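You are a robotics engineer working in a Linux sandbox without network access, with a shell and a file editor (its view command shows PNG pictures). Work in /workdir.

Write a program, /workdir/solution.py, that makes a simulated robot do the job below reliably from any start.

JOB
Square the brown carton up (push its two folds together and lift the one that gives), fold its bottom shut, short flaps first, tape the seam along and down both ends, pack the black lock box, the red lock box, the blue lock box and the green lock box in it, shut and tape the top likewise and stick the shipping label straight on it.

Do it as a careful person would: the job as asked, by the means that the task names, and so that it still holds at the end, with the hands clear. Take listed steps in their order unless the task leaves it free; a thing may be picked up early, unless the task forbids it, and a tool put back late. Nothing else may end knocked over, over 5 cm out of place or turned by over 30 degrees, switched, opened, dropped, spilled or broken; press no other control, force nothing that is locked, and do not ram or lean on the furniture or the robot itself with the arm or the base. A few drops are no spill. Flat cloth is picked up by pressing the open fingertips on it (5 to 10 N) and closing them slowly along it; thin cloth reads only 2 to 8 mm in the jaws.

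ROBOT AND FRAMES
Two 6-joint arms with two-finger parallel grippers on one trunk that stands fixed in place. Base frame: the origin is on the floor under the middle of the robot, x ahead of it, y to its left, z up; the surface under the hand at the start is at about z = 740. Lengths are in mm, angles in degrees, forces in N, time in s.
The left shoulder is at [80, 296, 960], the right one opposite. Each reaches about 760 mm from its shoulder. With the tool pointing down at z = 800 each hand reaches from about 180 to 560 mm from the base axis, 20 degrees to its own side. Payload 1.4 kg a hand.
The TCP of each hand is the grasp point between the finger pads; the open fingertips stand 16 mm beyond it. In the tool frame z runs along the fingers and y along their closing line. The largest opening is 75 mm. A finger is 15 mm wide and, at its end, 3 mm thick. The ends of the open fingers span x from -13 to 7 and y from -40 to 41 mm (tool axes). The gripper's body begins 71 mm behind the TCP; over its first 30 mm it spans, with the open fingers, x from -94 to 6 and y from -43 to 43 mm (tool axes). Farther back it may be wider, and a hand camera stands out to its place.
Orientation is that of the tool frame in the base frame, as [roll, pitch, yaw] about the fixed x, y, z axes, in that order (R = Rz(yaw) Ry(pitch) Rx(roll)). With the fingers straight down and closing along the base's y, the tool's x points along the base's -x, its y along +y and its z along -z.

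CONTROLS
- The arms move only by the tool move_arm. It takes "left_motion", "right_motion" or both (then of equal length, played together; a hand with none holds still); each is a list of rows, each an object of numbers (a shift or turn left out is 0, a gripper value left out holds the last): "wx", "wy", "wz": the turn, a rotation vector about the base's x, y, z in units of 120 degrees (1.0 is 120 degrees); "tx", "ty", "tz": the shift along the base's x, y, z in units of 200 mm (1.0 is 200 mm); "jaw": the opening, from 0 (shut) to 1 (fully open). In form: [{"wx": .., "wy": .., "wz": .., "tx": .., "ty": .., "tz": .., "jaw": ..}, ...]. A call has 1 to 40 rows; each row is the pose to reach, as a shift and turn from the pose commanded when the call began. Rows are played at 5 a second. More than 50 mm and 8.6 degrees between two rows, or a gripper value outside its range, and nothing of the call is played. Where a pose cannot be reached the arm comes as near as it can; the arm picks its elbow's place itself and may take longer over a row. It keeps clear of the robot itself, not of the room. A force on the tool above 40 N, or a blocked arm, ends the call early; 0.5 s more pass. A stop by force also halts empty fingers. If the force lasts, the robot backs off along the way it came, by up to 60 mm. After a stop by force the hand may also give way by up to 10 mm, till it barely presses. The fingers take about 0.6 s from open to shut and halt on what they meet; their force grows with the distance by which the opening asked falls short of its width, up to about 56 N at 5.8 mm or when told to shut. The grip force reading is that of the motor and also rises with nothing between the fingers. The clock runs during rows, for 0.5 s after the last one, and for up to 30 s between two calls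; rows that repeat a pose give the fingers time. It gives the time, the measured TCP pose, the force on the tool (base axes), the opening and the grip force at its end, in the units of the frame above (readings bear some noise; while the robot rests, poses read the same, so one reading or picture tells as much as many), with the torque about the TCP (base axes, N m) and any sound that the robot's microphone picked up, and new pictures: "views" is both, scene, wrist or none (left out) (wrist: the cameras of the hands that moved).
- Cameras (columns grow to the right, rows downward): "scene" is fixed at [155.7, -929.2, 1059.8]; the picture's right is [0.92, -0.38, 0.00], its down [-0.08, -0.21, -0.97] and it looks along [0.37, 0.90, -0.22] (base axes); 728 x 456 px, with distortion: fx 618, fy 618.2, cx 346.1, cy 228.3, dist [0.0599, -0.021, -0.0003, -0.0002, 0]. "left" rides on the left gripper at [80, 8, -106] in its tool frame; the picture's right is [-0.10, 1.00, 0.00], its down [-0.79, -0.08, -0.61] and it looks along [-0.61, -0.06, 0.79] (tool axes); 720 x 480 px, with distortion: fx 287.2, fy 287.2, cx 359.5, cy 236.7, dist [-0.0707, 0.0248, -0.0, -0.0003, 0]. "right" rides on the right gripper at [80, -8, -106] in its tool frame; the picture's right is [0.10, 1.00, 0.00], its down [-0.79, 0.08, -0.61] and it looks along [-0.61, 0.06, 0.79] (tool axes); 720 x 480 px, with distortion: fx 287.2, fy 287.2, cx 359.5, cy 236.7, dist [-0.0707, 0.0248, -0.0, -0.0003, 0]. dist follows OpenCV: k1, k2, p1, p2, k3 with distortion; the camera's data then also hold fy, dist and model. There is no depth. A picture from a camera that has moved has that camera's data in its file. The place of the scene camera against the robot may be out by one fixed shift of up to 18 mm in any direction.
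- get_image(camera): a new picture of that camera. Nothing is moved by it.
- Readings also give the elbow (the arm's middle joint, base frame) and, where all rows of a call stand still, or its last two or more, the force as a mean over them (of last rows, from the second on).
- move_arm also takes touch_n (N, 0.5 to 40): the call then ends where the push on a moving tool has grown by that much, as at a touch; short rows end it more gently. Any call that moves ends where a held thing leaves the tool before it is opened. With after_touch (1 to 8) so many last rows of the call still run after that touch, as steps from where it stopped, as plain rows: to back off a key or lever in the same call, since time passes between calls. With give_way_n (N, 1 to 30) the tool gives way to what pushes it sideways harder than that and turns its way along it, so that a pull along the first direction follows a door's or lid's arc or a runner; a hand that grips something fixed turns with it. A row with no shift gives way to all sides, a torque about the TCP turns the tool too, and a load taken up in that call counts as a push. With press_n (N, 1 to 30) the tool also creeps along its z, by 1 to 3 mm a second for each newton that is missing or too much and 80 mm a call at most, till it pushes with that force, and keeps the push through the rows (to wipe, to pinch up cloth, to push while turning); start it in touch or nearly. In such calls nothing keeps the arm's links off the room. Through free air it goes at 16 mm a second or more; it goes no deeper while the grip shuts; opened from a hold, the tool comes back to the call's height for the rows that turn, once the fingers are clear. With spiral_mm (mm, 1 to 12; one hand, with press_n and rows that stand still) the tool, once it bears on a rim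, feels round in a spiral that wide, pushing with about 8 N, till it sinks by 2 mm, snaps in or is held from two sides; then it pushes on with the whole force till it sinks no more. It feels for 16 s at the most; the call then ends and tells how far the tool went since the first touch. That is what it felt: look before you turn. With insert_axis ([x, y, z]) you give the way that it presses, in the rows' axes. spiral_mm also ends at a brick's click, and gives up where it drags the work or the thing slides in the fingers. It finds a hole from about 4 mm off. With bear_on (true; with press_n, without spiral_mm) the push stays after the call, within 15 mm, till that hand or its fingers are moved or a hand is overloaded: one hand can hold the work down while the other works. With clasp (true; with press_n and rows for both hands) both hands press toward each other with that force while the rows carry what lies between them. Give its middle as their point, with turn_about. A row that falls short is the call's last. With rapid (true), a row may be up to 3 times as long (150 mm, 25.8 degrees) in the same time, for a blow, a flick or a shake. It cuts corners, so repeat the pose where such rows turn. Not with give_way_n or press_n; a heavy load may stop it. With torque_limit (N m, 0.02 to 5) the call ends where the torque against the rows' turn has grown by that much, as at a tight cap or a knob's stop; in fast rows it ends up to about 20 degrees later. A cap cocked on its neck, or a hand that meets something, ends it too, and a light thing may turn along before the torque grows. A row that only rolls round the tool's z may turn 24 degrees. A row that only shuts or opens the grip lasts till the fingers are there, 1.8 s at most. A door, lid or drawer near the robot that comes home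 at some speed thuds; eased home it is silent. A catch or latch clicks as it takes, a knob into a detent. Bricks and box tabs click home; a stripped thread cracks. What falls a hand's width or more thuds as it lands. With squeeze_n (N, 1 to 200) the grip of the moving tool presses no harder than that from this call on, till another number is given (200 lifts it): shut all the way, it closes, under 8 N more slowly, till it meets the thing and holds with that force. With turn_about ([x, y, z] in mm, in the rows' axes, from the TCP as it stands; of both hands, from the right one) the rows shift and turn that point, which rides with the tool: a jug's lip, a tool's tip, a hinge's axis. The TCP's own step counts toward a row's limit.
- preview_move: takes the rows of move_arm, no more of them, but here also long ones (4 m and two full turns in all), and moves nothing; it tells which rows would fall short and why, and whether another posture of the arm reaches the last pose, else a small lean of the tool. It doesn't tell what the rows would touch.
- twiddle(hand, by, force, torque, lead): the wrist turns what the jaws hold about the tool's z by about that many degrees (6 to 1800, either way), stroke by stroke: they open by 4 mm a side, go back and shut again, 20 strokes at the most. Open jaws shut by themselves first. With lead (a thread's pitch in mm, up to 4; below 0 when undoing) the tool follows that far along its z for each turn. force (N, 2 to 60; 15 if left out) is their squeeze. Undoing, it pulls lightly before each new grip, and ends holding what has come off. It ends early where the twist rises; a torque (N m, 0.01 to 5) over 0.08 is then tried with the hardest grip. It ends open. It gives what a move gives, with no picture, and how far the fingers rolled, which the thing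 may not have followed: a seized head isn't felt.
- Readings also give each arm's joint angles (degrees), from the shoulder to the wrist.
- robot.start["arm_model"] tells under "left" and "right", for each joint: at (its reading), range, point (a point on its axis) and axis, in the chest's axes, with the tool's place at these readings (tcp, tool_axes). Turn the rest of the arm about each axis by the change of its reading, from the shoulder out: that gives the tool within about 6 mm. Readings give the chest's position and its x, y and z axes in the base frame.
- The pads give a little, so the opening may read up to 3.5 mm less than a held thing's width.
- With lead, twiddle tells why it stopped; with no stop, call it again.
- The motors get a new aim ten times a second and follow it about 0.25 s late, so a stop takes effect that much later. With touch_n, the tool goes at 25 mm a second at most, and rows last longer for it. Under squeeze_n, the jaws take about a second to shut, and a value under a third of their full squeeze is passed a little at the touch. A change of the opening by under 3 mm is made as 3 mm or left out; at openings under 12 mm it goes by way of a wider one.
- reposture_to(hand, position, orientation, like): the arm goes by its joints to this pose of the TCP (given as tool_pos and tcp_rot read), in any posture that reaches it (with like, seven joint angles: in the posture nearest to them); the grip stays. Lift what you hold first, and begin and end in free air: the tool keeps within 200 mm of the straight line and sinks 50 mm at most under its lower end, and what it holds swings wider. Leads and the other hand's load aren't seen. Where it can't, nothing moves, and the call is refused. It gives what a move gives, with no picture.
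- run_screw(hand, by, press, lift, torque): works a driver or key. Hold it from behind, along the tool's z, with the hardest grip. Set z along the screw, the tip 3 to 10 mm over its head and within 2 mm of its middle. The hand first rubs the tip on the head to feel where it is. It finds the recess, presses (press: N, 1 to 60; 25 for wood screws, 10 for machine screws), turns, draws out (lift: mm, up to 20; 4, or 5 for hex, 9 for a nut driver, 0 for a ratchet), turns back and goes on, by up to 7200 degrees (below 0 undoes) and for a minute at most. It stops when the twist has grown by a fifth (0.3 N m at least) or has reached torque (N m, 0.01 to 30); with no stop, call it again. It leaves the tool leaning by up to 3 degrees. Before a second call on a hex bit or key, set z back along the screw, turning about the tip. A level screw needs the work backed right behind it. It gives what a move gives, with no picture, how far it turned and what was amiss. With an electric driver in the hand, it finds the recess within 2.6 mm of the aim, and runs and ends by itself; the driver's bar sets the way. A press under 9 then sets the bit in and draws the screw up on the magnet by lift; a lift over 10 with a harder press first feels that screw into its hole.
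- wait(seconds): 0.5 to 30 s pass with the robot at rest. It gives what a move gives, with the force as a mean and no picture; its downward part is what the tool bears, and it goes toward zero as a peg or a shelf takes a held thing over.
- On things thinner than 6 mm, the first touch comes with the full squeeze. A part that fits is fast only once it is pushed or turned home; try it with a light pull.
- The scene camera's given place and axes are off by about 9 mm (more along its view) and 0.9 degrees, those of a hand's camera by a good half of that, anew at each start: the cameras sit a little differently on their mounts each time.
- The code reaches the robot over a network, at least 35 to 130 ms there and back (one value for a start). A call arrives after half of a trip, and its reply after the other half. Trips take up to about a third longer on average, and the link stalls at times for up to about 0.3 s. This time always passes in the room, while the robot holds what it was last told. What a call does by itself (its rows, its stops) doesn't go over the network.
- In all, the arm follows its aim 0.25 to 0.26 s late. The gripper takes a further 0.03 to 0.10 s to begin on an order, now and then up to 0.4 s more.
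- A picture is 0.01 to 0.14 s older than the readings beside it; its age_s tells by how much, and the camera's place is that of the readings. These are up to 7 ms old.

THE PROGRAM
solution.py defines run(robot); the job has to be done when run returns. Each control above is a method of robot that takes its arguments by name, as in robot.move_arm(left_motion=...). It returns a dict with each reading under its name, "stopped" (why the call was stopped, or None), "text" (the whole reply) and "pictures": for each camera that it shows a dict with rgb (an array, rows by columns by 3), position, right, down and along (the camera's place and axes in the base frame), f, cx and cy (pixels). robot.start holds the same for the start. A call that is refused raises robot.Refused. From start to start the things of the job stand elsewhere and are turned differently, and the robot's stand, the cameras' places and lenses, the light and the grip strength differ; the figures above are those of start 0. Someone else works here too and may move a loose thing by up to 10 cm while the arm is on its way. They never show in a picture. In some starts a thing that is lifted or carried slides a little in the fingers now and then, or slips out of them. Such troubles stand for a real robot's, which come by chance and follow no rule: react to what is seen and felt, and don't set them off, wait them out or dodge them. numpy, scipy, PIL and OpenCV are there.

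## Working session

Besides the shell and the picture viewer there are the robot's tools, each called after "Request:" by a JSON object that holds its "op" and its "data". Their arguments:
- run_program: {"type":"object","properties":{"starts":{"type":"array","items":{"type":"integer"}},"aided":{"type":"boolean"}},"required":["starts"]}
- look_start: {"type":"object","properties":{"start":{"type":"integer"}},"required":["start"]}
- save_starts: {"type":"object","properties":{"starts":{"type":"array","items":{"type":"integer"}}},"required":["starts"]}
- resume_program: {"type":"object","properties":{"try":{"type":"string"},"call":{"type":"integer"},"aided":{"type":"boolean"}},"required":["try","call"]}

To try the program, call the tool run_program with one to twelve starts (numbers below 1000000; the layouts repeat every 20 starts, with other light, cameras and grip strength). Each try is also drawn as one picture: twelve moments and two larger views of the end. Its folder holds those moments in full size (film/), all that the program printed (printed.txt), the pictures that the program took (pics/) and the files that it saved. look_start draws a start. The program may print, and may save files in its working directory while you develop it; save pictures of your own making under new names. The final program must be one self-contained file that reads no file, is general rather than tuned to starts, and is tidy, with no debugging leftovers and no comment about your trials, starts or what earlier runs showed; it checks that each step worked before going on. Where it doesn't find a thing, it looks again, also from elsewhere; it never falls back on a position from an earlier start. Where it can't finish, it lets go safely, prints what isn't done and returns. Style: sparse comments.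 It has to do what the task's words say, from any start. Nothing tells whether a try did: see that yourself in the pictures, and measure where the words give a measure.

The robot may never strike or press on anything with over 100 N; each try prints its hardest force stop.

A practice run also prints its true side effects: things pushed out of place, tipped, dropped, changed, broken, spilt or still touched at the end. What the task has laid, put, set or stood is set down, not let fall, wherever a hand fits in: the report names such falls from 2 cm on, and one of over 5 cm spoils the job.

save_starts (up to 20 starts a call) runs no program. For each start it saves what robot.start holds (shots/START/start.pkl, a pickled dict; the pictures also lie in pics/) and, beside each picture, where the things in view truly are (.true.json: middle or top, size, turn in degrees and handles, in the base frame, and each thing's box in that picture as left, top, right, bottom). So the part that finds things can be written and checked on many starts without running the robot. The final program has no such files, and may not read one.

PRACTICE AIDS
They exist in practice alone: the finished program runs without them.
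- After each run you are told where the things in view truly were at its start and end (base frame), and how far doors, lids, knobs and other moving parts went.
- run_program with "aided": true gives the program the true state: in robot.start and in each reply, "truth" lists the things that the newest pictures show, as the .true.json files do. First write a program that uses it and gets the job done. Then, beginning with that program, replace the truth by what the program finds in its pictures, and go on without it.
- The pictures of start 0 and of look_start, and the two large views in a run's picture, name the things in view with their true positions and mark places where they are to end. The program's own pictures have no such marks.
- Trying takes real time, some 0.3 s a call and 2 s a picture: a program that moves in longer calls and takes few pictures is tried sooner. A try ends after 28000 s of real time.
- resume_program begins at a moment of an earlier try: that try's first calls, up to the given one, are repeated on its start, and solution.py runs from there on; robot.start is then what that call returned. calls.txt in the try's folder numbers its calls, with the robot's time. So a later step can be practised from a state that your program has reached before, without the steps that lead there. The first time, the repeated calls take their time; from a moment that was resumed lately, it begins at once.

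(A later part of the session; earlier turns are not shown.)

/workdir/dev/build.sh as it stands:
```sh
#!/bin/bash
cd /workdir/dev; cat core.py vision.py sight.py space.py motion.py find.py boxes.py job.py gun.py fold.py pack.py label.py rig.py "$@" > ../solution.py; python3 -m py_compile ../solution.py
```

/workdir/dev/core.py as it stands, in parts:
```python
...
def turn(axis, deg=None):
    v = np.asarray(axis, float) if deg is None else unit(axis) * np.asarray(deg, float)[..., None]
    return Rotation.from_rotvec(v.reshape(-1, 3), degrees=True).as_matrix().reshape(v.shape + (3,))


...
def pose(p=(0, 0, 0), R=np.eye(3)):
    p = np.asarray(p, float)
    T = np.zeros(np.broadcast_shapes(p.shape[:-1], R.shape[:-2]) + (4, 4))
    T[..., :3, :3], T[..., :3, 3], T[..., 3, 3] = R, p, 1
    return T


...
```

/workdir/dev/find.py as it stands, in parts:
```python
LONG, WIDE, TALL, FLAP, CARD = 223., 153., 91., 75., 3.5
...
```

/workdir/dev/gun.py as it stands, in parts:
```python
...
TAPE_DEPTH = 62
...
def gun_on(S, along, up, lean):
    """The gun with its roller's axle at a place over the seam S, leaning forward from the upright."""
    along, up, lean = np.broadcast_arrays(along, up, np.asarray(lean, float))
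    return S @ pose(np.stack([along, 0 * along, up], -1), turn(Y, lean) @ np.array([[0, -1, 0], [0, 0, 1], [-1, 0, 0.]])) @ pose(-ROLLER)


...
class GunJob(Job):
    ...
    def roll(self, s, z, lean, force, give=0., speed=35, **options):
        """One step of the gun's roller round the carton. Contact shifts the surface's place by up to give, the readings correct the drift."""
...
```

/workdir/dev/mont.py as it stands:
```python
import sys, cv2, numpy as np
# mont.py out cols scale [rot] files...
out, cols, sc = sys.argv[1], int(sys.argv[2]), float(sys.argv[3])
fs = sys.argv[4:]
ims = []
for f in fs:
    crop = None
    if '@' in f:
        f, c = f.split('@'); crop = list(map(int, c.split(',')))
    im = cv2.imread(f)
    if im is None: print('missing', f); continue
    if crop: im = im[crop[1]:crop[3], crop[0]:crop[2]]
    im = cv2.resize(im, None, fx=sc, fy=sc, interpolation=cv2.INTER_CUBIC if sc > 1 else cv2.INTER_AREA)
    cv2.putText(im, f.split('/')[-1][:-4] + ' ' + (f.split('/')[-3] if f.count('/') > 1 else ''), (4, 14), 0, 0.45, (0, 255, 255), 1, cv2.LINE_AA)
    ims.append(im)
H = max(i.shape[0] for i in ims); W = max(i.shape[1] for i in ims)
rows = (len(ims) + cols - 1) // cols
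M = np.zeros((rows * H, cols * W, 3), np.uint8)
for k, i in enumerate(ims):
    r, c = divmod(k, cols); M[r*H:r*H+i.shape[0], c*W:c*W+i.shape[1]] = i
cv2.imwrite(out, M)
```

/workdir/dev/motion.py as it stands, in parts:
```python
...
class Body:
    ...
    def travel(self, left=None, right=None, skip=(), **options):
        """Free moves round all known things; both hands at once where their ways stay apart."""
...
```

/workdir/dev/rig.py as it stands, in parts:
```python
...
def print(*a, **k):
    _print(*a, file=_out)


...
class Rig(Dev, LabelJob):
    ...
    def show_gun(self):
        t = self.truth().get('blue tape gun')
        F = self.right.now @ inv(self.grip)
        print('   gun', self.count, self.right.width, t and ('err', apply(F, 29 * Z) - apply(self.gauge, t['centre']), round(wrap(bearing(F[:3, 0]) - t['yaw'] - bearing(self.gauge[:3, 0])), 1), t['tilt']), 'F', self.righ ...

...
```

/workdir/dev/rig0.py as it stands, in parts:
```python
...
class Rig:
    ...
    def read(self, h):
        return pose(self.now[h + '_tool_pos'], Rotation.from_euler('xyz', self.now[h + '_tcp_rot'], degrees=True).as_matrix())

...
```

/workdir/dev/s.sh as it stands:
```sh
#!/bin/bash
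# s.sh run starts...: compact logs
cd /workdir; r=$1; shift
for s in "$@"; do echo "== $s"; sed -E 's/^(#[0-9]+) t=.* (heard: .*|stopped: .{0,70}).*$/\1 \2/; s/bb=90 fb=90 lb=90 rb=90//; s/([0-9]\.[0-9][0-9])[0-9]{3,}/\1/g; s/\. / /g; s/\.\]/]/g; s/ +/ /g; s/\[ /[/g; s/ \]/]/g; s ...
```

Request:
{"op": "resume_program", "data": {"try": "070_start5", "call": 325, "aided": true}}

```text
start 5: the program ran to its end; ended at 986 s after 118 calls; force stops 0; side effects: none; picture: runs/071_start5/film.png
truly, at the start (base frame, mm): brown carton middle [379.0, -85.0, 742.0], turned -77.0 degrees; black lock box middle [487.0, 115.0, 758.0], turned 34.0 degrees; brown carton inside top [341.0, -94.0, 818.0], turned -77.0 degrees; red lock box middle [404.0, 296.0, 758.0], turned -128.0 degrees; blue lock box middle [698.0, 78.0, 758.0], turned -35.0 degrees; green lock box middle [550.0, 336.0, 758.0], turned -113.0 degrees; shipping label middle [682.0, 259.0, 815.0], turned -101.0 degrees; brown carton left bottom flap middle [294.0, -69.0, 748.0], turned to 0.0 degrees (shut 90.0, open 0.0); brown carton front bottom flap middle [297.0, -104.0, 742.0], turned to 0.0 degrees (shut 90.0, open 0.0); brown carton left wall middle [371.0, -51.0, 748.0], turned to 2.0 degrees (shut 90.0, open 0.0); brown carton left top flap middle [449.0, -33.0, 748.0], turned to 0.0 degrees (shut 90.0, open 0.0); brown carton front top flap middle [461.0, -67.0, 742.0], turned to 0.0 degrees (shut 90.0, open 0.0); brown carton back bottom flap middle [331.0, -250.0, 751.0], turned to 0.0 degrees (shut 90.0, open 0.0); brown carton back wall middle [412.0, -231.0, 751.0], turned to 178.0 degrees (shut 90.0, open 0.0); brown carton right bottom flap middle [342.0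, -283.0, 744.0], turned to -0.0 degrees (shut 90.0, open 0.0); brown carton right wall middle [420.0, -266.0, 744.0], turned to 2.0 degrees (shut 90.0, open 0.0)
truly, at the end (base frame, mm): brown carton middle [496.0, -79.0, 787.0], turned -47.0 degrees; black lock box middle [372.0, -125.0, 765.0], turned 134.0 degrees; shipping label middle [406.0, -150.0, 835.0], turned -137.0 degrees; brown carton back top flap middle [410.0, -156.0, 833.0], turned to 90.2 degrees (shut 90.0, open 0.0); brown carton left top flap middle [388.0, -78.0, 829.0], turned to 89.9 degrees (shut 90.0, open 0.0); brown carton front top flap middle [469.0, -106.0, 833.0], turned to 90.2 degrees (shut 90.0, open 0.0); brown carton right top flap middle [491.0, -184.0, 829.0], turned to 89.9 degrees (shut 90.0, open 0.0); brown carton back wall middle [382.0, -182.0, 787.0], turned to 88.7 degrees (shut 90.0, open 0.0); brown carton left wall middle [363.0, -49.0, 787.0], turned to 91.3 degrees (shut 90.0, open 0.0); brown carton back bottom flap middle [410.0, -156.0, 742.0], turned to 90.0 degrees (shut 90.0, open 0.0); brown carton right wall middle [516.0, -212.0, 787.0], turned to 91.3 degrees (shut 90.0, open 0.0); blue tape gun middle [544.0, -423.0, 769.0], turned 58.0 degrees
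truly, parts that move: brown carton left bottom flap turns from 90 (shut) to 0 (open) degrees: 0 at the start, 0 to 89.9 on the way, 89.7 at the end; brown carton front bottom flap turns from 90 (shut) to 0 (open) degrees: 0 at the start, 0 to 90.2 on the way, 90 at the end; brown carton left wall turns from 90 (shut) to 0 (open) degrees: 2 at the start, 2 to 92.4 on the way, 91.3 at the end; brown carton left top flap turns from 90 (shut) to 0 (open) degrees: 0 at the start, 0 to 120.5 on the way, 89.9 at the end; brown carton front top flap turns from 90 (shut) to 0 (open) degrees: 0 at the start, -0.9 to 90.3 on the way, 90.2 at the end; brown carton back bottom flap turns from 90 (shut) to 0 (open) degrees: 0 at the start, 0 to 90.2 on the way, 90 at the end; brown carton back wall turns from 90 (shut) to 0 (open) degrees: 178 at the start, 87.6 to 178 on the way, 88.7 at the end; brown carton right bottom flap turns from 90 (shut) to 0 (open) degrees: -0 at the start, -0 to 89.9 on the way, 89.8 at the end
```

```bash
cd /workdir; G="steady|label|dab|FAIL|snap|stopped|found|LABEL|Trace|Error|heard: [^r]" W=200 dev/s.sh 071 5; ls runs/071_start5/*.png
```

```text
== 5
#330 heard: rip, snap, rip
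steady 22.03 10.0 92 265 50 300
 345 steady [0.6 -0.3 -15.2] [93.9 -49.2 4.3] K [439.3 -131 787.1] yaw 42.7 bb=90 bt=90 ft=90 lt=90 rt=90 rw=91
#357 heard: snap, rip
#359 heard: snap
 found 368 gun [548.5 -420.6 58.9] [(0.95, 1122)] err [-1 2.7 0.4] 
 found 369 carton [442.9 -132.7 787.5] 44.3 shear -1.8 [90 90 89 90] [(0.91, 3250)] err [0.4 -0.7 0.4 1.1]
LABEL 371
label (10.11, 15, 0, -1)
 label 376 0.3 (array([-490.4, -95.7, 73]), 35.1, 43, array([36., 110])) F [0.1 0 0.2]
dabs 23.54 0 4 90
 found 377 carton [442.9 -132.7 787.5] 44.3 shear -1.8 [90 90 89 90] [(0.75, 1637)] err [0.5 -0.6 0.4 1.1]
 label 377 0.3 (array([5.5, 3.3, 73]), -0.9, 43, array([36., 110])) F [-0.1 -0.4 0.5]
 label 379 0.3 (array([6.2, 2.7, 37]), -0.9, 43, array([0., 74])) F [0.3 1.6 -0.3]
 label 380 0.3 (array([5.6, -2.3, 29]), -0.9, 32, array([-1., 58])) F [0.3 1.6 -0.3]
 label 381 0.3 (array([5 , -4.4, 21]), -0.9, 22, array([-1., 42])) F [0.2 1.2 -0.2]
 label 382 0.3 (array([5 , -5.9, 15]), -0.9, 15, array([-1., 31])) F [0.3 1.3 -0.3]
 label 383 0.3 (array([5 , -7.3, 12]), -0.9, 5, array([-1., 24])) F [0.2 0.9 -0.3]
 dab 386 50 [0.7 51 2.1] [0 0.4 -8.1]
 dab 389 37 [1.5 37.4 1.5] [0.2 0.3 -7.6]
 dab 392 24 [1.4 26.8 1.2] [-0.1 0.6 -7.3]
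 dab 395 11 [2.4 13.5 1.4] [0.1 0.8 -8]
 label 395 0.3 (array([5 , -7.3, 11]), -0.9, 7, array([0., 23])) F [0 -0.1 0.2]
 label 396 10.2 (array([5 , -8.7, 7]), -0.9, 2, array([0., 14])) F [-0.2 -1.2 1]
 label 397 10.2 (array([5.1, -10.1, -0]), -0.9, 2, array([-1., 1])) F [0.4 0.7 -0.2]
 label 398 10.2 (array([5.1, -10.1, -0]), -0.9, 0, array([0., 0])) F [0.3 0.6 -0.9]
 dab 400 -2 [1.2 2.1 1.1] [-0.2 0.7 -7.2]
 dab 403 -15 [2.5 -11.1 0.9] [-0.1 1 -7.9]
 dab 406 -28 [2 -24.9 1] [-0.1 0.7 -7.3]
 dab 409 -41 [2.3 -36 1.1] [-0.2 1.1 -7.6]
 dab 412 -52 [2.1 -48.1 1.2] [-0.2 0.8 -7.2]
 label 413 10.2 (array([5.1, -10.1, -0]), -0.9, 0, array([0., 0])) F [0.1 0.4 -0.8]
 dab 416 -52.0 [2 -47.8 -0.1] [-0.3 0.7 -6.9]
 dab 419 -39.0 [1 -35.3 0.1] [-0.2 0.6 -7]
 dab 422 -26.0 [1.9 -22.1 0.1] [-0.2 0.8 -7.4]
 dab 425 -13.0 [1.4 -9.8 -0.1] [-0.2 0.6 -7]
 dab 428 0.0 [0.8 2.3 -0.1] [-0.1 0.4 -7.2]
 dab 431 13.0 [1 14.8 0.1] [-0 0.5 -7.8]
 dab 434 26.0 [0.7 27.9 -0.1] [-0.1 0.4 -7.9]
 dab 437 39.0 [-0.8 39.9 0.4] [-0.1 0.1 -7.5]
 dab 440 52.0 [0.3 53.4 0.8] [-0.1 0.4 -8.2]
 label 442 10.2 (array([5.1, -10.1, -0]), -0.9, 0, array([0., 0])) F [0.2 1.2 -0.9]
 label 443 10.2 (array([5.1, -10.1, -0]), -0.9, 0, array([0., 0])) F [0.2 1.1 -0.9]
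runs/071_start5/c363_right.png
runs/071_start5/c368_right.png
runs/071_start5/c369_left.png
runs/071_start5/c369_right.png
runs/071_start5/c370_left.png
runs/071_start5/c371_right.png
runs/071_start5/c372_left.png
runs/071_start5/c376_left.png
runs/071_start5/c377_left.png
runs/071_start5/c377_right.png
runs/071_start5/c384_right.png
runs/071_start5/c384_scene.png
runs/071_start5/c396_left.png
runs/071_start5/c396_scene.png
runs/071_start5/c397_left.png
runs/071_start5/c397_scene.png
runs/071_start5/c398_left.png
runs/071_start5/c398_right.png
runs/071_start5/c398_scene.png
runs/071_start5/c443_right.png
runs/071_start5/film.png
```

View /workdir/runs/071_start5/film.png

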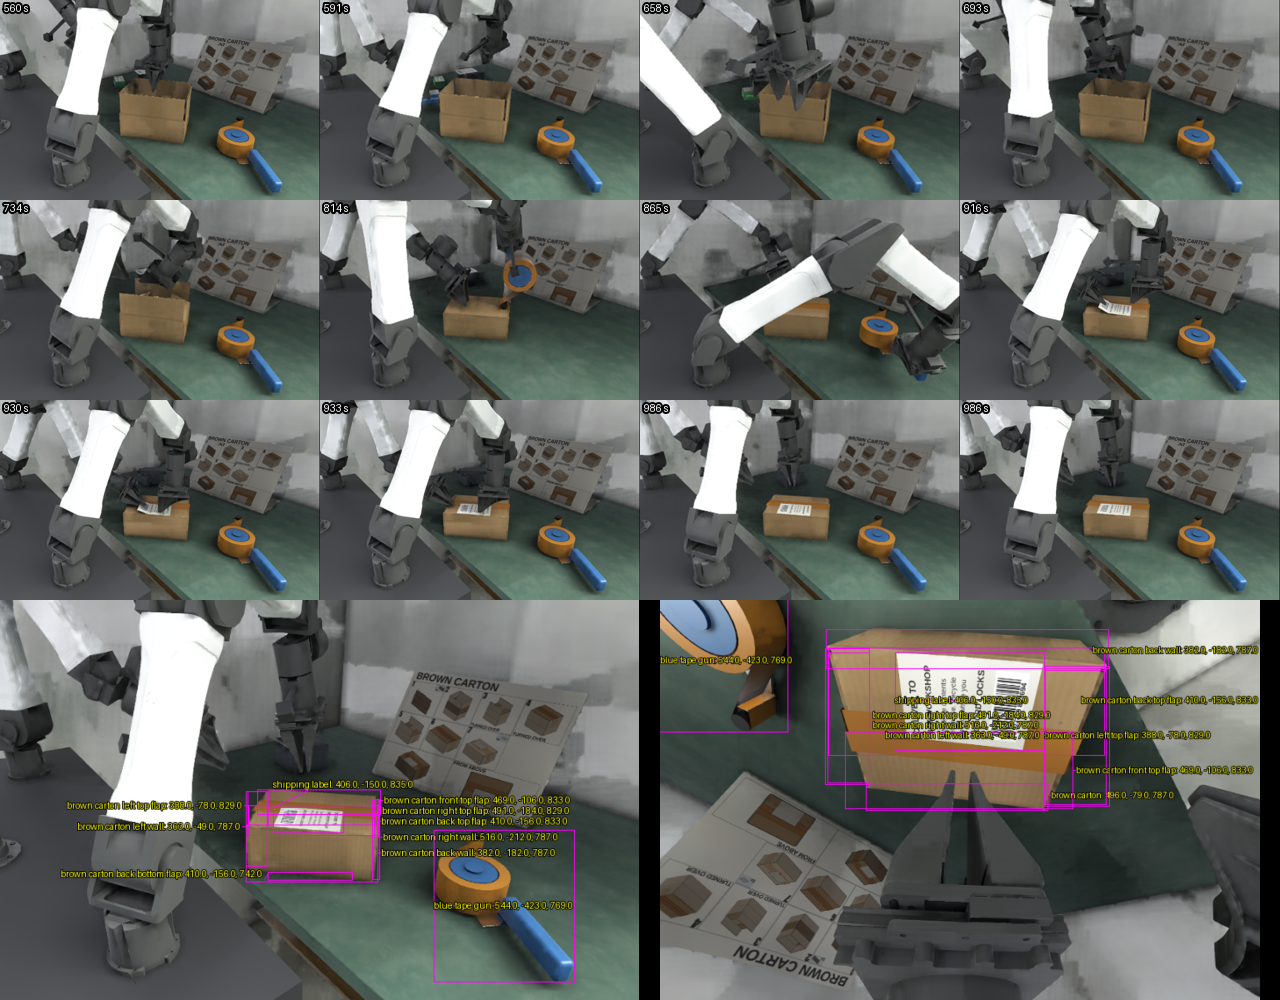

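```bash
cd /workdir; sed -n 1,60p runs/071_start5/out.txt | grep -v "^#" | sed -E 's/ K \[.*//' | cut -c1-150; grep -n "snap" runs/07[01]_start5/out.txt | cut -c1-30; python3 dev/mont.py v/m.png 2 1 runs/071_start5/c370_left.png runs/071_start5/c371_right.png runs/071_start5/c369_left.png runs/071_start5/c443_right.png
```

```text
resumed 325 789.7
     327 -138 -62 0 F [-0.3 -0.8 -0.5] err [ 7.7  3.9 -4.1] bias [ 0.   0.  -4.5] trim [-4.6 -2.3  2.5] slid -1.1
     328 -127 -62 0 F [ 1.3 -1.4 -1.5] err [ 3.5  4.2 -2.2] bias [ 3.5  0.  -4.5] trim [-4.6 -4.9  3.8] slid -1.0
     329 -125 -62 0 F [ 5.9 -2.  -1.7] err [ 1.2  4.1 -2.4] bias [ 4.6  0.  -4.5] trim [-4.6 -7.3  5.2] slid -5.9
     330 -125 -45 0 F [ 5.5 -1.8 -0.8] err [ 0.1  3.8 -4.9] bias [ 4.7  0.  -4.5] trim [-4.6 -9.6  8.2] slid -6.0
     331 -125 -28 0 F [ 5.5 -1.4 -0.3] err [-0.1  0.8 -2.8] bias [ 4.6  0.  -4.5] trim [ -4.6 -10.1   9.8] slid -6.0
     332 -125 -11 0 F [ 5.4 -1.5 -0.3] err [ 0.1  0.6 -0.8] bias [ 4.6  0.  -4.5] trim [ -4.6 -10.4  10.3] slid -6.0
     333 -126 -10 1 F [-0.3 -0.9 -0.1] err [-0.4 -4.4  3.4] bias [ 4.6  0.  -4.5] trim [-4.3 -7.8  8.3] slid -4.6
     334 -124 20 2 F [-0.3 -0.5 -0.2] err [ 1.3 -2.8  0.3] bias [ 4.6  0.  -4.5] trim [-5.1 -6.1  8.1] slid -4.6
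     335 -100 20 4 F [-0.2 -0.8 -0.7] err [-1.2 -2.7  4.4] bias [ 4.6  0.  -4.5] trim [-4.4 -4.5  5.4] slid -4.5
     336 -98 13 5 F [-0.1 -0.8 -1.8] err [-0.2  4.8 -5.5] bias [  4.6   0.  -10. ] trim [-4.3 -7.4  5.4] slid -3.7
gaps [127.3 101.7  74.1  57.8  41.8   0.6 -31.7 -41.2 -50.6]
     337 -98 12 5 F [ 0.1 -0.6 -6.3] err [-4.7 -3.2  1.4] bias [ 4.6  0.  -8.5] trim [-1.4 -5.4  5.4] slid -3.6
     338 -75 12 7 F [ 0.7 -0.5 -5.6] err [-13.3  -1.4   0. ] bias [ 4.6  0.  -8.5] trim [ 6.5 -4.6  5.4] slid -3.1
     339 -50 12 8 F [ 0.7 -0.5 -5.7] err [-3.7  0.6 -0. ] bias [ 4.6  0.  -8.5] trim [ 8.8 -5.   5.4] slid -3.2
     340 -35 12 9 F [ 0.7 -0.2 -5.4] err [-1.7 -0.6  0.1] bias [ 4.6  0.  -8.4] trim [ 9.8 -4.6  5.4] slid -3.2
     341 -20 12 10 F [ 0.6 -0.2 -5.4] err [1.8 0.1 0.1] bias [ 4.6  0.  -8.3] trim [ 8.7 -4.7  5.4] slid -3.2
steady 22.03787904916087 10.0 92 265 50 300
     345 steady [  0.6  -0.3 -15.2] [ 93.9 -49.2   4.3]
     346 10 12 17 F [ 0.6  0.3 -4.7] err [2.1 1.6 0. ] bias [ 4.6  0.  -8.3] trim [ 7.5 -5.7  5.4] slid -2.6
     347 40 12 24 F [ 0.5  0.2 -4.8] err [4.4 1.8 0.5] bias [ 4.6  0.  -7.8] trim [ 4.9 -6.7  5.4] slid -2.6
     348 70 12 32 F [ 0.7  0.2 -4.9] err [-0.8  2.  -0. ] bias [ 4.6  0.  -7.8] trim [ 5.3 -8.   5.4] slid -2.5
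     349 96 12 38 F [ 1.6  1.3 -3. ] err [ 1.4 -1.9 -0.1] bias [ 4.6  0.  -7.9] trim [ 4.5 -6.8  5.4] slid -2.5
     350 108 17 42 F [0.9 0.7 1.4] err [ 3.2 -6.1  6. ] bias [ 4.6  0.  -7.9] trim [ 2.6 -3.2  1.8] slid -2.5
     351 133 14 44 F [0.8 1.  1. ] err [ 1.8 -4.1  2.3] bias [ 4.6  0.  -7.9] trim [ 1.5 -0.7  0.5] slid -2.5
     352 135 -11 46 F [0.2 0.1 0.5] err [ 2.5 -2.5  3.3] bias [ 0.   0.  -7.9] trim [-0.   0.8 -1.5] slid -2.5
     353 126 -11 47 F [-2.3 -0.7 -0.7] err [ 1.4 -1.6  0.6] bias [ 1.4  0.  -7.9] trim [-0.   1.7 -1.9] slid -1.4
     354 125 -11 47 F [-4.8  2.1  0.8] err [ 1.7 -5.4  1.5] bias [ 3.1  0.  -7.9] trim [-0.   4.9 -2.8] slid -1.8
     355 125 -28 47 F [-5.4  1.3 -0.1] err [ 0.5 -1.6  5.2] bias [ 3.6  0.  -7.9] trim [-0.   5.9 -5.9] slid -1.9
     356 125 -45 47 F [-5.2  1.5 -0. ] err [ 0.4 -0.7  1.6] bias [ 4.   0.  -7.9] trim [-0.   6.4 -6.9] slid -1.9
     357 125 -62 47 F [-5.2  1.6 -0.1] err [ 0.1 -0.1  0.4] bias [ 4.1  0.  -7.9] trim [-0.   6.4 -7.2] slid -1.9
     358 125 -62 41 F [-5.2  0.2 -0.5] err [ 0.7  2.  -3.5] bias [ 4.1  0.  -7.9] trim [-0.   5.2 -5.1] slid -1.7
     359 126 -62 36 F [-5.9 -0.6 -1.8] err [ 2.3  1.2 -1.6] bias [ 4.1  0.  -7.9] trim [-0.   4.5 -4.1] slid -1.7
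     360 135 -62 36 F [0.4 0.4 1. ] err [-0.4  5.5 -4.8] bias [ 4.1  0.  -7.9] trim [ 0.2  1.2 -1.3] slid -2.1
   gun 363 21.9 ('err', array([-6.1,  1.7,  2.7]), 0.3, 1) F [ 0.5  0.1 -0.1]
  found 368 blue tape gun [ 548.5 -420.6   58.9] [(0.95, 1122)] err [-1.   2.7  0.4] 
  found 369 carton [ 442.9 -132.7  787.5] 44.3 shear -1.8 [90. 90. 89. 90.] [(0.91, 3250)] err [ 0.4 -0.7  0.4  1.1]
    
LABEL 371
label (10.117822739383897, 15, 0, -1)
runs/070_start5/out.txt:102:#3
runs/071_start5/out.txt:6:#330
runs/071_start5/out.txt:47:#35
runs/071_start5/out.txt:50:#35
```

View /workdir/v/m.png

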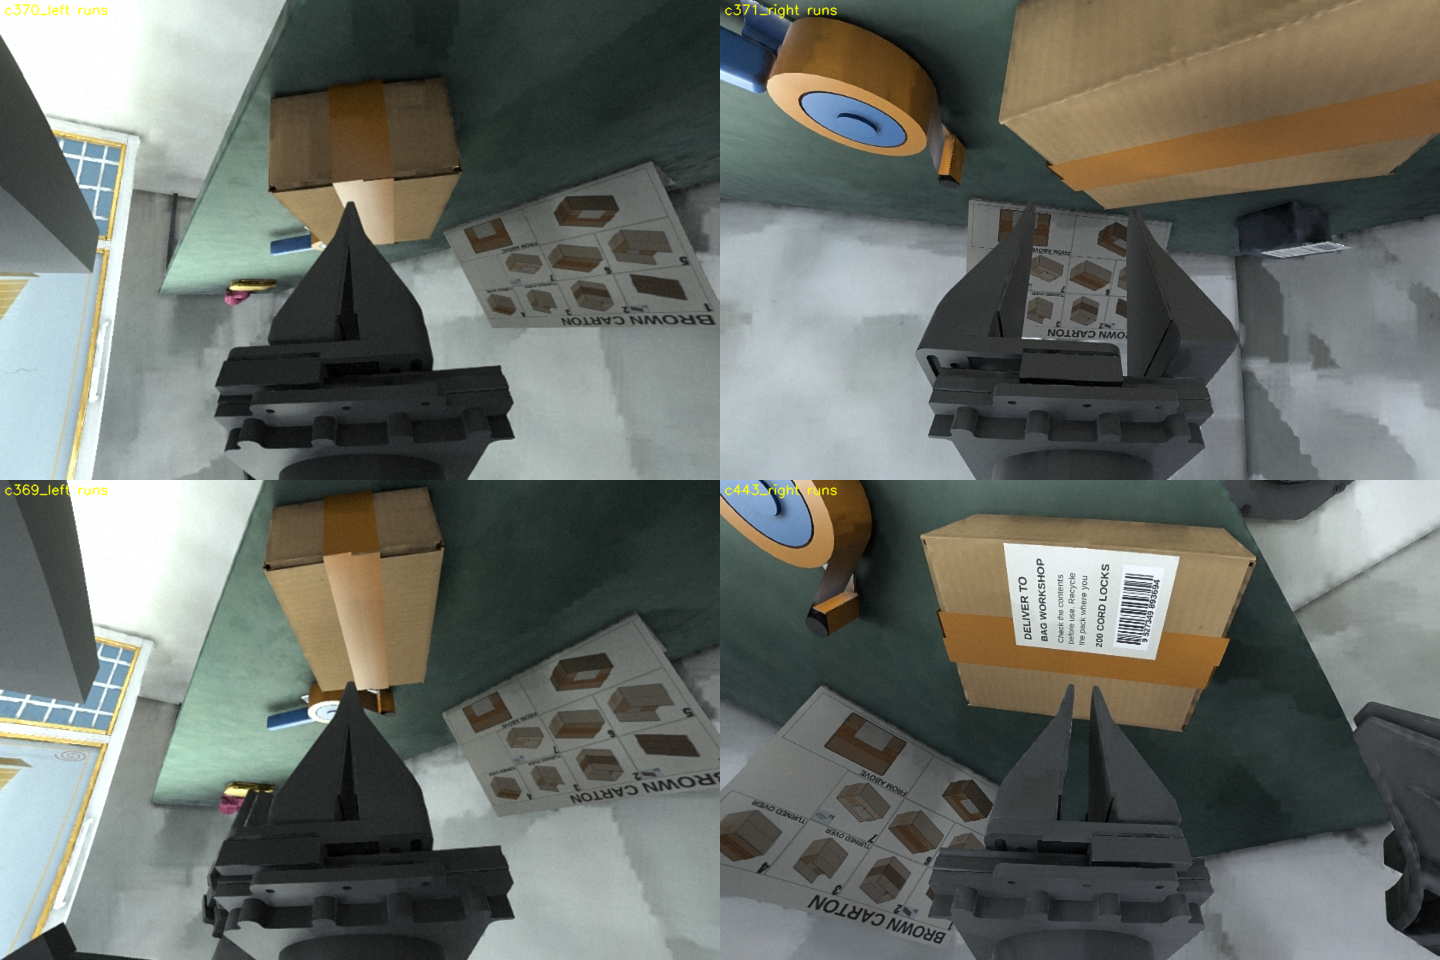

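```bash
cd /workdir; for f in runs/06[0-9]_start*/out.txt runs/070*/out.txt; do echo -n "$f: "; python3 - $f <<'E'
import sys,re
L=open(sys.argv[1]).read().split('\n')
for i,l in enumerate(L):
    if 'snap' in l:
        print('[',l.split('heard:')[1].strip(),'|',' '.join(L[i+1].split()[:4]),']',end=' ')
print()
E
done | grep "\["; sed -n '/^GUN\|^def gun_shape\|^def gun_/,/^$/p' dev/sight.py | head -40
```

```text
runs/066_start16/out.txt: [ snap, rip | 146 -126 -2 1 ] [ snap | 172 126 -65 36 ] 
runs/066_start19/out.txt: [ snap | 153 125 -65 41 ] 
runs/066_start5/out.txt: [ snap | 138 126 -65 36 ] 
runs/066_start8/out.txt: [ snap | 141 125 -8 47 ] [ snap | 145 125 -65 41 ] [ snap | gun 149 21.8 ('err', ] 
runs/070_start5/out.txt: [ rip, snap, rip | 330 -125 -45 0 ] 
GUN = Shape([circle(35, 7, 54, 55.3), circle(35, 7, 54, 37.2), ring(rectangle(-154, -24, -29, -10, 46))] +
            [ring(rectangle(-154, -24, 15, 46, y)[:, [0, 2, 1]]) for y in (-29, -10)], [like_tape, like_blue, like_blue], 8)
LEAFLET = Shape([[[-210, -98, 2], [210, -98, 2], [210, 52, 262], [-210, 52, 262]]], [like_paper], 18)
BOX_TONES = {'black': (0, 0), 'red': (.75, -.05), 'blue': (-.33, .45), 'green': (-.45, -.27)}
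```

```bash
cd /workdir/dev; cat sight.py
```

```text
class Plan(View):
    """What most pictures show on one level, as seen from straight above."""

    def __init__(self, views, z, step=2.):
        self.grid, self.step = level_grid(z, step, (-80, -800), (900, 520)), step
        weights = np.zeros((5,) + self.grid.shape[:2], np.float32)
        tones = np.zeros(weights.shape + (3,), np.int16)
        for view in views:
            tone, seen = view.sample(self.grid, view.tone)
            steep = seen / ((self.grid - view.T[:3, 3]) ** 2).sum(-1) * (view.T[2, 3] - z)
            i, j = np.nonzero(steep > weights.min(0))
            slot = weights[:, i, j].argmin(0)
            weights[slot, i, j], tones[slot, i, j] = steep[i, j], tone[i, j]
        tones = np.where(weights[..., None] > 0, tones, np.take_along_axis(tones, weights.argmax(0)[None, ..., None], 0))
        self.tone, self.free = np.sort(tones, 0)[2], (weights.max(0) > 0).astype(np.uint8)

    def project(self, P):
        return (P[..., :2] - self.grid[0, 0, :2]) / [self.step, -self.step]

    def sight(self, P):
        return 0 * P - 1e4 * Z, np.full(P.shape[:-1], self.step)


def ramp(x, zero, one):
    return np.clip((x - zero) / (one - zero), 0, 1)


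def like_card(t):
    return ramp(t[..., 0] - t[..., 1], .18, .36) * ramp(np.abs(t[..., 0] + .62 * t[..., 1]), .2, .1)


def like_paper(t):
    return ramp(np.hypot(t[..., 0], t[..., 1] + .05), .3, .12)


def like_tape(t):
    return ramp(t[..., 0] - t[..., 1], 0, .3)


def like_blue(t):
    return ramp(t[..., 1] - t[..., 0], .12, .32) * ramp(t[..., 1], -.02, .06)


def like_table(t):
    return ramp(t[..., 0], -.04, -.09) * ramp(t[..., 0], -.4, -.3) * ramp(t[..., 1], .06, 0)


def contrast(inner, outer):
    return np.sqrt(((inner - outer) ** 2) @ np.array([3, 3, 1], np.float32))


class Shape:
    """A thing as convex faces that follow from some values (first x, y, yaw), each face with the colour to be expected on it."""

    def __init__(self, faces, likes, step, doubt=(30, 30, 20)):
        self.faces = faces if callable(faces) else lambda p: apply(place(p), np.array(faces))
        self.likes, self.step, self.doubt = likes, step, np.array(doubt, float)

    def likeness(self, face, inner, outer):
        like = lambda t: np.choose(np.minimum(face, len(self.likes) - 1), [f(t) for f in self.likes])
        return like(inner) * (inner[..., 2] > outer[..., 2] if self.likes[0] is like_paper else 1 - .7 * like(outer))

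    def rims(self, view, faces, spacing):
        """Points on the outlines in view: each one's face, its weights of the corners, and the way out across the line of sight."""
        count, corners = faces.shape[:2]
        edges = np.roll(faces, -1, 1) - faces
        parts = np.maximum(norm(edges, axis=-1) / spacing + .5, 1).astype(int).ravel()
        first = np.repeat(np.arange(len(parts)), parts)
        share = np.concatenate([(np.arange(n) + .5) / n for n in parts])[:, None]
        face, eye = first // corners, np.eye(count * corners)
        W = eye[first] * (1 - share) + eye[face * corners + (first + 1) % corners] * share
        P = W @ faces.reshape(-1, 3)
        ray = unit(view.sight(P)[0])
        out = unit(np.cross(edges.reshape(-1, 3)[first], ray) + 1e-9)
        lean = (out * (P - faces.mean(1)[face])).sum(1)
        out *= np.sign(lean)[:, None]
        P = P + 3 * out
        normals = unit(np.cross(edges[:, 0], edges[:, corners // 4]))
        back = (P @ normals.T - (faces[:, 0] * normals).sum(1)) / (ray @ normals.T + 1e-9)
        Q = P[:, None] - back[..., None] * ray[:, None]
        within = ((Q[:, :, None] - faces) * np.cross(normals[:, None], edges)).sum(-1).min(-1) > 0
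        kind = np.minimum(np.arange(count), len(self.likes) - 1)
        keep = ~(within & (back > np.where(kind[face, None] == kind, -20, 8))).any(1) & (np.abs(lean) > 2)
        return face[keep], W[keep], out[keep]

    def search(self, views, guess, span, turns, count=1):
        """The best places and yaws on a grid round a guess."""
        shifts = np.transpose(combinations(*[np.arange(-(s // self.step), s // self.step + 1) * self.step for s in np.broadcast_to(span, 2)], [0.]))
        scores = np.zeros((len(turns), len(shifts)))
        for row, angle in zip(scores, turns):
            faces = self.faces(guess + angle * (np.arange(len(guess)) == 2))
            for view in views:
                face, W, out = self.rims(view, faces, 4 * self.step)
                P = W @ faces.reshape(-1, 3)
                for k in range(0, len(shifts) if len(P) else 0, 4000):
                    (inner, a), (outer, b) = [view.tones(P + s * self.step * out + shifts[k:k + 4000, None]) for s in (-.8, .8)]
                    row[k:k + 4000] += (self.likeness(face, inner, outer) * np.tanh(2 * contrast(inner, outer)) * (a & b)).mean(1)
        found = []
        for n in range(count):
            i, j = np.unravel_index(scores.argmax(), scores.shape)
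            found.append(guess + np.r_[shifts[j, :2], turns[i], np.zeros(len(guess) - 3)])
            scores[:, norm(shifts - shifts[j], axis=1) < 35] = -1
        return found

    def fit(self, views, guess):
        """Draws the outlines onto the edges in the pictures. Gives the values, the share of the outline in view that was met, and the length met."""
        p, spacing = np.array(guess, float), min(self.step, 8)
        across = np.linspace(-1, 1, 33)[:, None]
        for reach in np.geomspace(1.3 * self.step, 2, 5):
            faces, rows = self.faces(p), []
            for view in views:
                face, W, out = self.rims(view, faces, spacing)
                if not len(face):
                    continue
                P = W @ faces.reshape(-1, 3)
                pixel = view.sight(P)[1]
                t, half = (reach + pixel) * across, np.maximum(pixel, reach / 14)
                (deep, _), (inner, a), (outer, b), (beyond, _) = [view.tones(P + (t + s * half)[..., None] * out) for s in (-2.2, -1, 1, 2.2)]
                edge = contrast(inner, outer) * self.likeness(face, deep, beyond)
                peak = np.argmax(np.sqrt(edge) * (1 - .5 * across ** 2), 0), np.arange(len(P))
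                crest = np.maximum(edge - .7 * edge[peak], 0) * (np.abs(t - t[peak]) < 2 * half)
                target = (P * out).sum(1) + (crest * t).sum(0) / (crest.sum(0) + 1e-9)
                strength = ramp(edge[peak], .04, .3) * (peak[0] % 32 > 0)
                rows.append([x[(a & b)[10:23].all(0)] for x in (W, out, target, strength, .4 + .6 * pixel)])
            if sum(len(r[0]) for r in rows) < 6:
                return p, 0., 0.
            W, out, target, strength, noise = map(np.concatenate, zip(*rows))
            miss = lambda p: (W @ self.faces(p).reshape(-1, 3) * out).sum(1) - target
            J = np.array([miss(p + d) - miss(p - d) for d in .5 * np.eye(len(p))]).T
            for width in reach / np.array([1, 2, 3, 5]):
                r = miss(p)
                w = strength / (noise + width / 3) ** 2 / (1 + (r / (noise + width)) ** 2) ** 2 / 2
                p = p - np.linalg.solve(J.T * w @ J + np.diag(self.doubt ** -2), J.T @ (w * r) + (p - guess) / self.doubt ** 2)
        met = ramp(strength, 0, .4) * ramp(np.abs(miss(p)) / noise, 4, 2)
        return p, met.mean(), met.sum() * spacing

    def spot(self, views, guess, least, span=120, turns=np.arange(-48, 49, 6), right=lambda p: True):
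        """The values that fit best, near a guess or else within a span of it; None where too little of the outline is met."""
        guess = np.array(guess, float)
        fits = [self.fit(views, guess)]
        if fits[0][1] < (1 + least[0]) / 2 or fits[0][2] < least[1] or not right(fits[0][0]):
            fits += [self.fit(views, p) for p in self.search(views, guess, span, turns, 4)]
        self.fits = fits = [f for f in fits if right(f[0])]
        fits = [f for f in fits if f[1] > least[0] and f[2] > least[1]]
        return max(fits, key=lambda f: f[1] * f[2])[0] if fits else None

    def stays(self, views, known):
        """Whether pictures from close by agree with the known values."""
        p, share, length = Shape(self.faces, self.likes, self.step, np.r_[4, 4, 2, self.doubt[3:] / 6]).fit(views, known)
        self.fits = [(p, share, length)]
        print('   stays', (p - known)[:3], round(share, 2), round(length))
        return share > .6 and length > 250 and norm((p - known)[:3] * [1, 1, 2]) < 9

    def carried(self, view, F, doubt, slips):
        """The true pose of a thing in the hand that should be at F and may have slipped by one of the given amounts."""
        local = self.faces(np.zeros(3)) - TABLE * Z
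        moved = lambda p: F @ pose(p[:3], turn(p[3:]))
        free = Shape(lambda p: apply(moved(p), local), self.likes, self.step, doubt)
        p, share, length = max((free.fit([view], np.array(slip, float)) for slip in slips), key=lambda f: f[1] * f[2])
        return moved(p), share, length


def place(p, z=TABLE):
    return pose([p[0], p[1], z], turn(Z, p[2]))


def placing(T):
    return np.array([T[0, 3], T[1, 3], bearing(T[:3, 0])])


def rectangle(x0, x1, y0, y1, z=0.):
    return np.array([[x0, y0, z], [x1, y0, z], [x1, y1, z], [x0, y1, z]], float)


def ring(corners, parts=4):
    return np.linspace(corners, np.roll(corners, -1, 0), parts, endpoint=False, axis=1).reshape(-1, 3)


def circle(x, y, z, radius):
    return np.array([[x, y, z] + radius * heading(a) for a in np.arange(16) * 22.5])


BOX_TOP = Shape([rectangle(-43, 43, -23.3, 23.3, 36)], [like_paper], 5)
PACKED_TOP = Shape([rectangle(-43, 43, -23.3, 23.3, 36 + FLOOR)], [like_paper], 5)
LABEL_TOP = Shape([rectangle(-38, 38, -57, 57, 75)], [like_paper], 6)
FLAT_CARTON = Shape([rectangle(-119, 119, -40, 109, 9), rectangle(-122, 122, -261, -40, 11)], [like_card], 12)
GUN = Shape([circle(35, 7, 54, 55.3), circle(35, 7, 54, 37.2), ring(rectangle(-154, -24, -29, -10, 46))] +
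            [ring(rectangle(-154, -24, 15, 46, y)[:, [0, 2, 1]]) for y in (-29, -10)], [like_tape, like_blue, like_blue], 8)
LEAFLET = Shape([[[-210, -98, 2], [210, -98, 2], [210, 52, 262], [-210, 52, 262]]], [like_paper], 18)
BOX_TONES = {'black': (0, 0), 'red': (.75, -.05), 'blue': (-.33, .45), 'green': (-.45, -.27)}


def box_colour(views, B):
    border = apply(B, ring(rectangle(-45.5, 45.5, -26, 26, 36), 10))[None]
    tones = np.concatenate([t[m] for t, m in (v.tones(border) for v in views)] + [np.zeros((1, 3))])
    return min(BOX_TONES, key=lambda c: np.median(norm(tones[:, :2] - BOX_TONES[c], axis=1)))


def table_outline(plan):
    mask = cv2.morphologyEx(((like_table(plan.tone / 1000) > .5) & (plan.free > 0)).astype(np.uint8), cv2.MORPH_OPEN, np.ones((9, 9)))
    count, parts, stats, _ = cv2.connectedComponentsWithStats(mask)
    large = np.isin(parts, 1 + np.flatnonzero(stats[1:, cv2.CC_STAT_AREA] > 4000))
    return cv2.convexHull(plan.grid[large][:, :2].astype(np.float32))
```

```bash
cd /workdir/dev; cat > e46.py <<'E'


SRC = ('070_start5', None)


def main(g):
    self = g
    self.seam = self.carton @ pose((TALL / 2 + 2) * Z, turn(Z, 90))
    self.bias, self.trim = -4.5 * Z, np.zeros(3)
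    self.travel(right=gun_on(self.seam, -160, -55, 0) @ self.grip)
    self.roll(-138, -TAPE_DEPTH, 0, 0 * X)
    self.roll(-127, -TAPE_DEPTH, 0, 1.5 * X, 8)
    self.roll(-125, -TAPE_DEPTH, 0, 5.5 * X, 3, views='both')
    for z in range(-59, -10, 3):
        self.roll(-125, z, 0, 5.5 * X, .3, views='both' if z in (-50, -41, -29) else None)
        g.show_gun()
E
./build.sh e46.py
```

```text
(no output)
```

Request:
{"op": "resume_program", "data": {"try": "070_start5", "call": 325, "aided": true}}

```text
start 5: the program ran to its end; ended at 818 s after 21 calls; force stops 0; side effects: ct carton back top is still touched; ct carton front top is still touched; ct gun is still touched; picture: runs/072_start5/film.png
truly, at the start (base frame, mm): brown carton middle [379.0, -85.0, 742.0], turned -77.0 degrees; black lock box middle [487.0, 115.0, 758.0], turned 34.0 degrees; brown carton inside top [341.0, -94.0, 818.0], turned -77.0 degrees; red lock box middle [404.0, 296.0, 758.0], turned -128.0 degrees; blue lock box middle [698.0, 78.0, 758.0], turned -35.0 degrees; green lock box middle [550.0, 336.0, 758.0], turned -113.0 degrees; shipping label middle [682.0, 259.0, 815.0], turned -101.0 degrees; brown carton left bottom flap middle [294.0, -69.0, 748.0], turned to 0.0 degrees (shut 90.0, open 0.0); brown carton front bottom flap middle [297.0, -104.0, 742.0], turned to 0.0 degrees (shut 90.0, open 0.0); brown carton left wall middle [371.0, -51.0, 748.0], turned to 2.0 degrees (shut 90.0, open 0.0); brown carton left top flap middle [449.0, -33.0, 748.0], turned to 0.0 degrees (shut 90.0, open 0.0); brown carton front top flap middle [461.0, -67.0, 742.0], turned to 0.0 degrees (shut 90.0, open 0.0); brown carton back bottom flap middle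 [331.0, -250.0, 751.0], turned to 0.0 degrees (shut 90.0, open 0.0); brown carton back wall middle [412.0, -231.0, 751.0], turned to 178.0 degrees (shut 90.0, open 0.0); brown carton right bottom flap middle [342.0, -283.0, 744.0], turned to -0.0 degrees (shut 90.0, open 0.0); brown carton right wall middle [420.0, -266.0, 744.0], turned to 2.0 degrees (shut 90.0, open 0.0)
truly, at the end (base frame, mm): brown carton middle [497.0, -80.0, 787.0], turned -47.0 degrees; shipping label middle [682.0, 259.0, 815.0], turned -101.0 degrees; brown carton left top flap middle [388.0, -78.0, 829.0], turned to 90.0 degrees (shut 90.0, open 0.0); brown carton back top flap middle [410.0, -156.0, 833.0], turned to 90.3 degrees (shut 90.0, open 0.0); brown carton front top flap middle [469.0, -106.0, 833.0], turned to 90.3 degrees (shut 90.0, open 0.0); blue tape gun middle [570.0, -259.0, 968.0], turned 175.0 degrees; brown carton left wall middle [363.0, -50.0, 787.0], turned to 91.4 degrees (shut 90.0, open 0.0); brown carton back wall middle [382.0, -182.0, 787.0], turned to 88.6 degrees (shut 90.0, open 0.0); brown carton right top flap middle [491.0, -184.0, 829.0], turned to 90.0 degrees (shut 90.0, open 0.0); brown carton right wall middle [516.0, -213.0, 787.0], turned to 91.4 degrees (shut 90.0, open 0.0); carton leaflet middle [939.0, -119.0, 873.0], turned -87.0 degrees
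truly, parts that move: brown carton left bottom flap turns from 90 (shut) to 0 (open) degrees: 0 at the start, 0 to 0 on the way, 0 at the end; brown carton front bottom flap turns from 90 (shut) to 0 (open) degrees: 0 at the start, 0 to 0 on the way, 0 at the end; brown carton left wall turns from 90 (shut) to 0 (open) degrees: 2 at the start, 2 to 91.4 on the way, 91.4 at the end; brown carton left top flap turns from 90 (shut) to 0 (open) degrees: 0 at the start, 0 to 90 on the way, 90 at the end; brown carton front top flap turns from 90 (shut) to 0 (open) degrees: 0 at the start, 0 to 90.3 on the way, 90.3 at the end; brown carton back bottom flap turns from 90 (shut) to 0 (open) degrees: 0 at the start, 0 to 90 on the way, 90 at the end; brown carton back wall turns from 90 (shut) to 0 (open) degrees: 178 at the start, 88.6 to 178 on the way, 88.6 at the end; brown carton right bottom flap turns from 90 (shut) to 0 (open) degrees: -0 at the start, -0 to -0 on the way, -0 at the end
```

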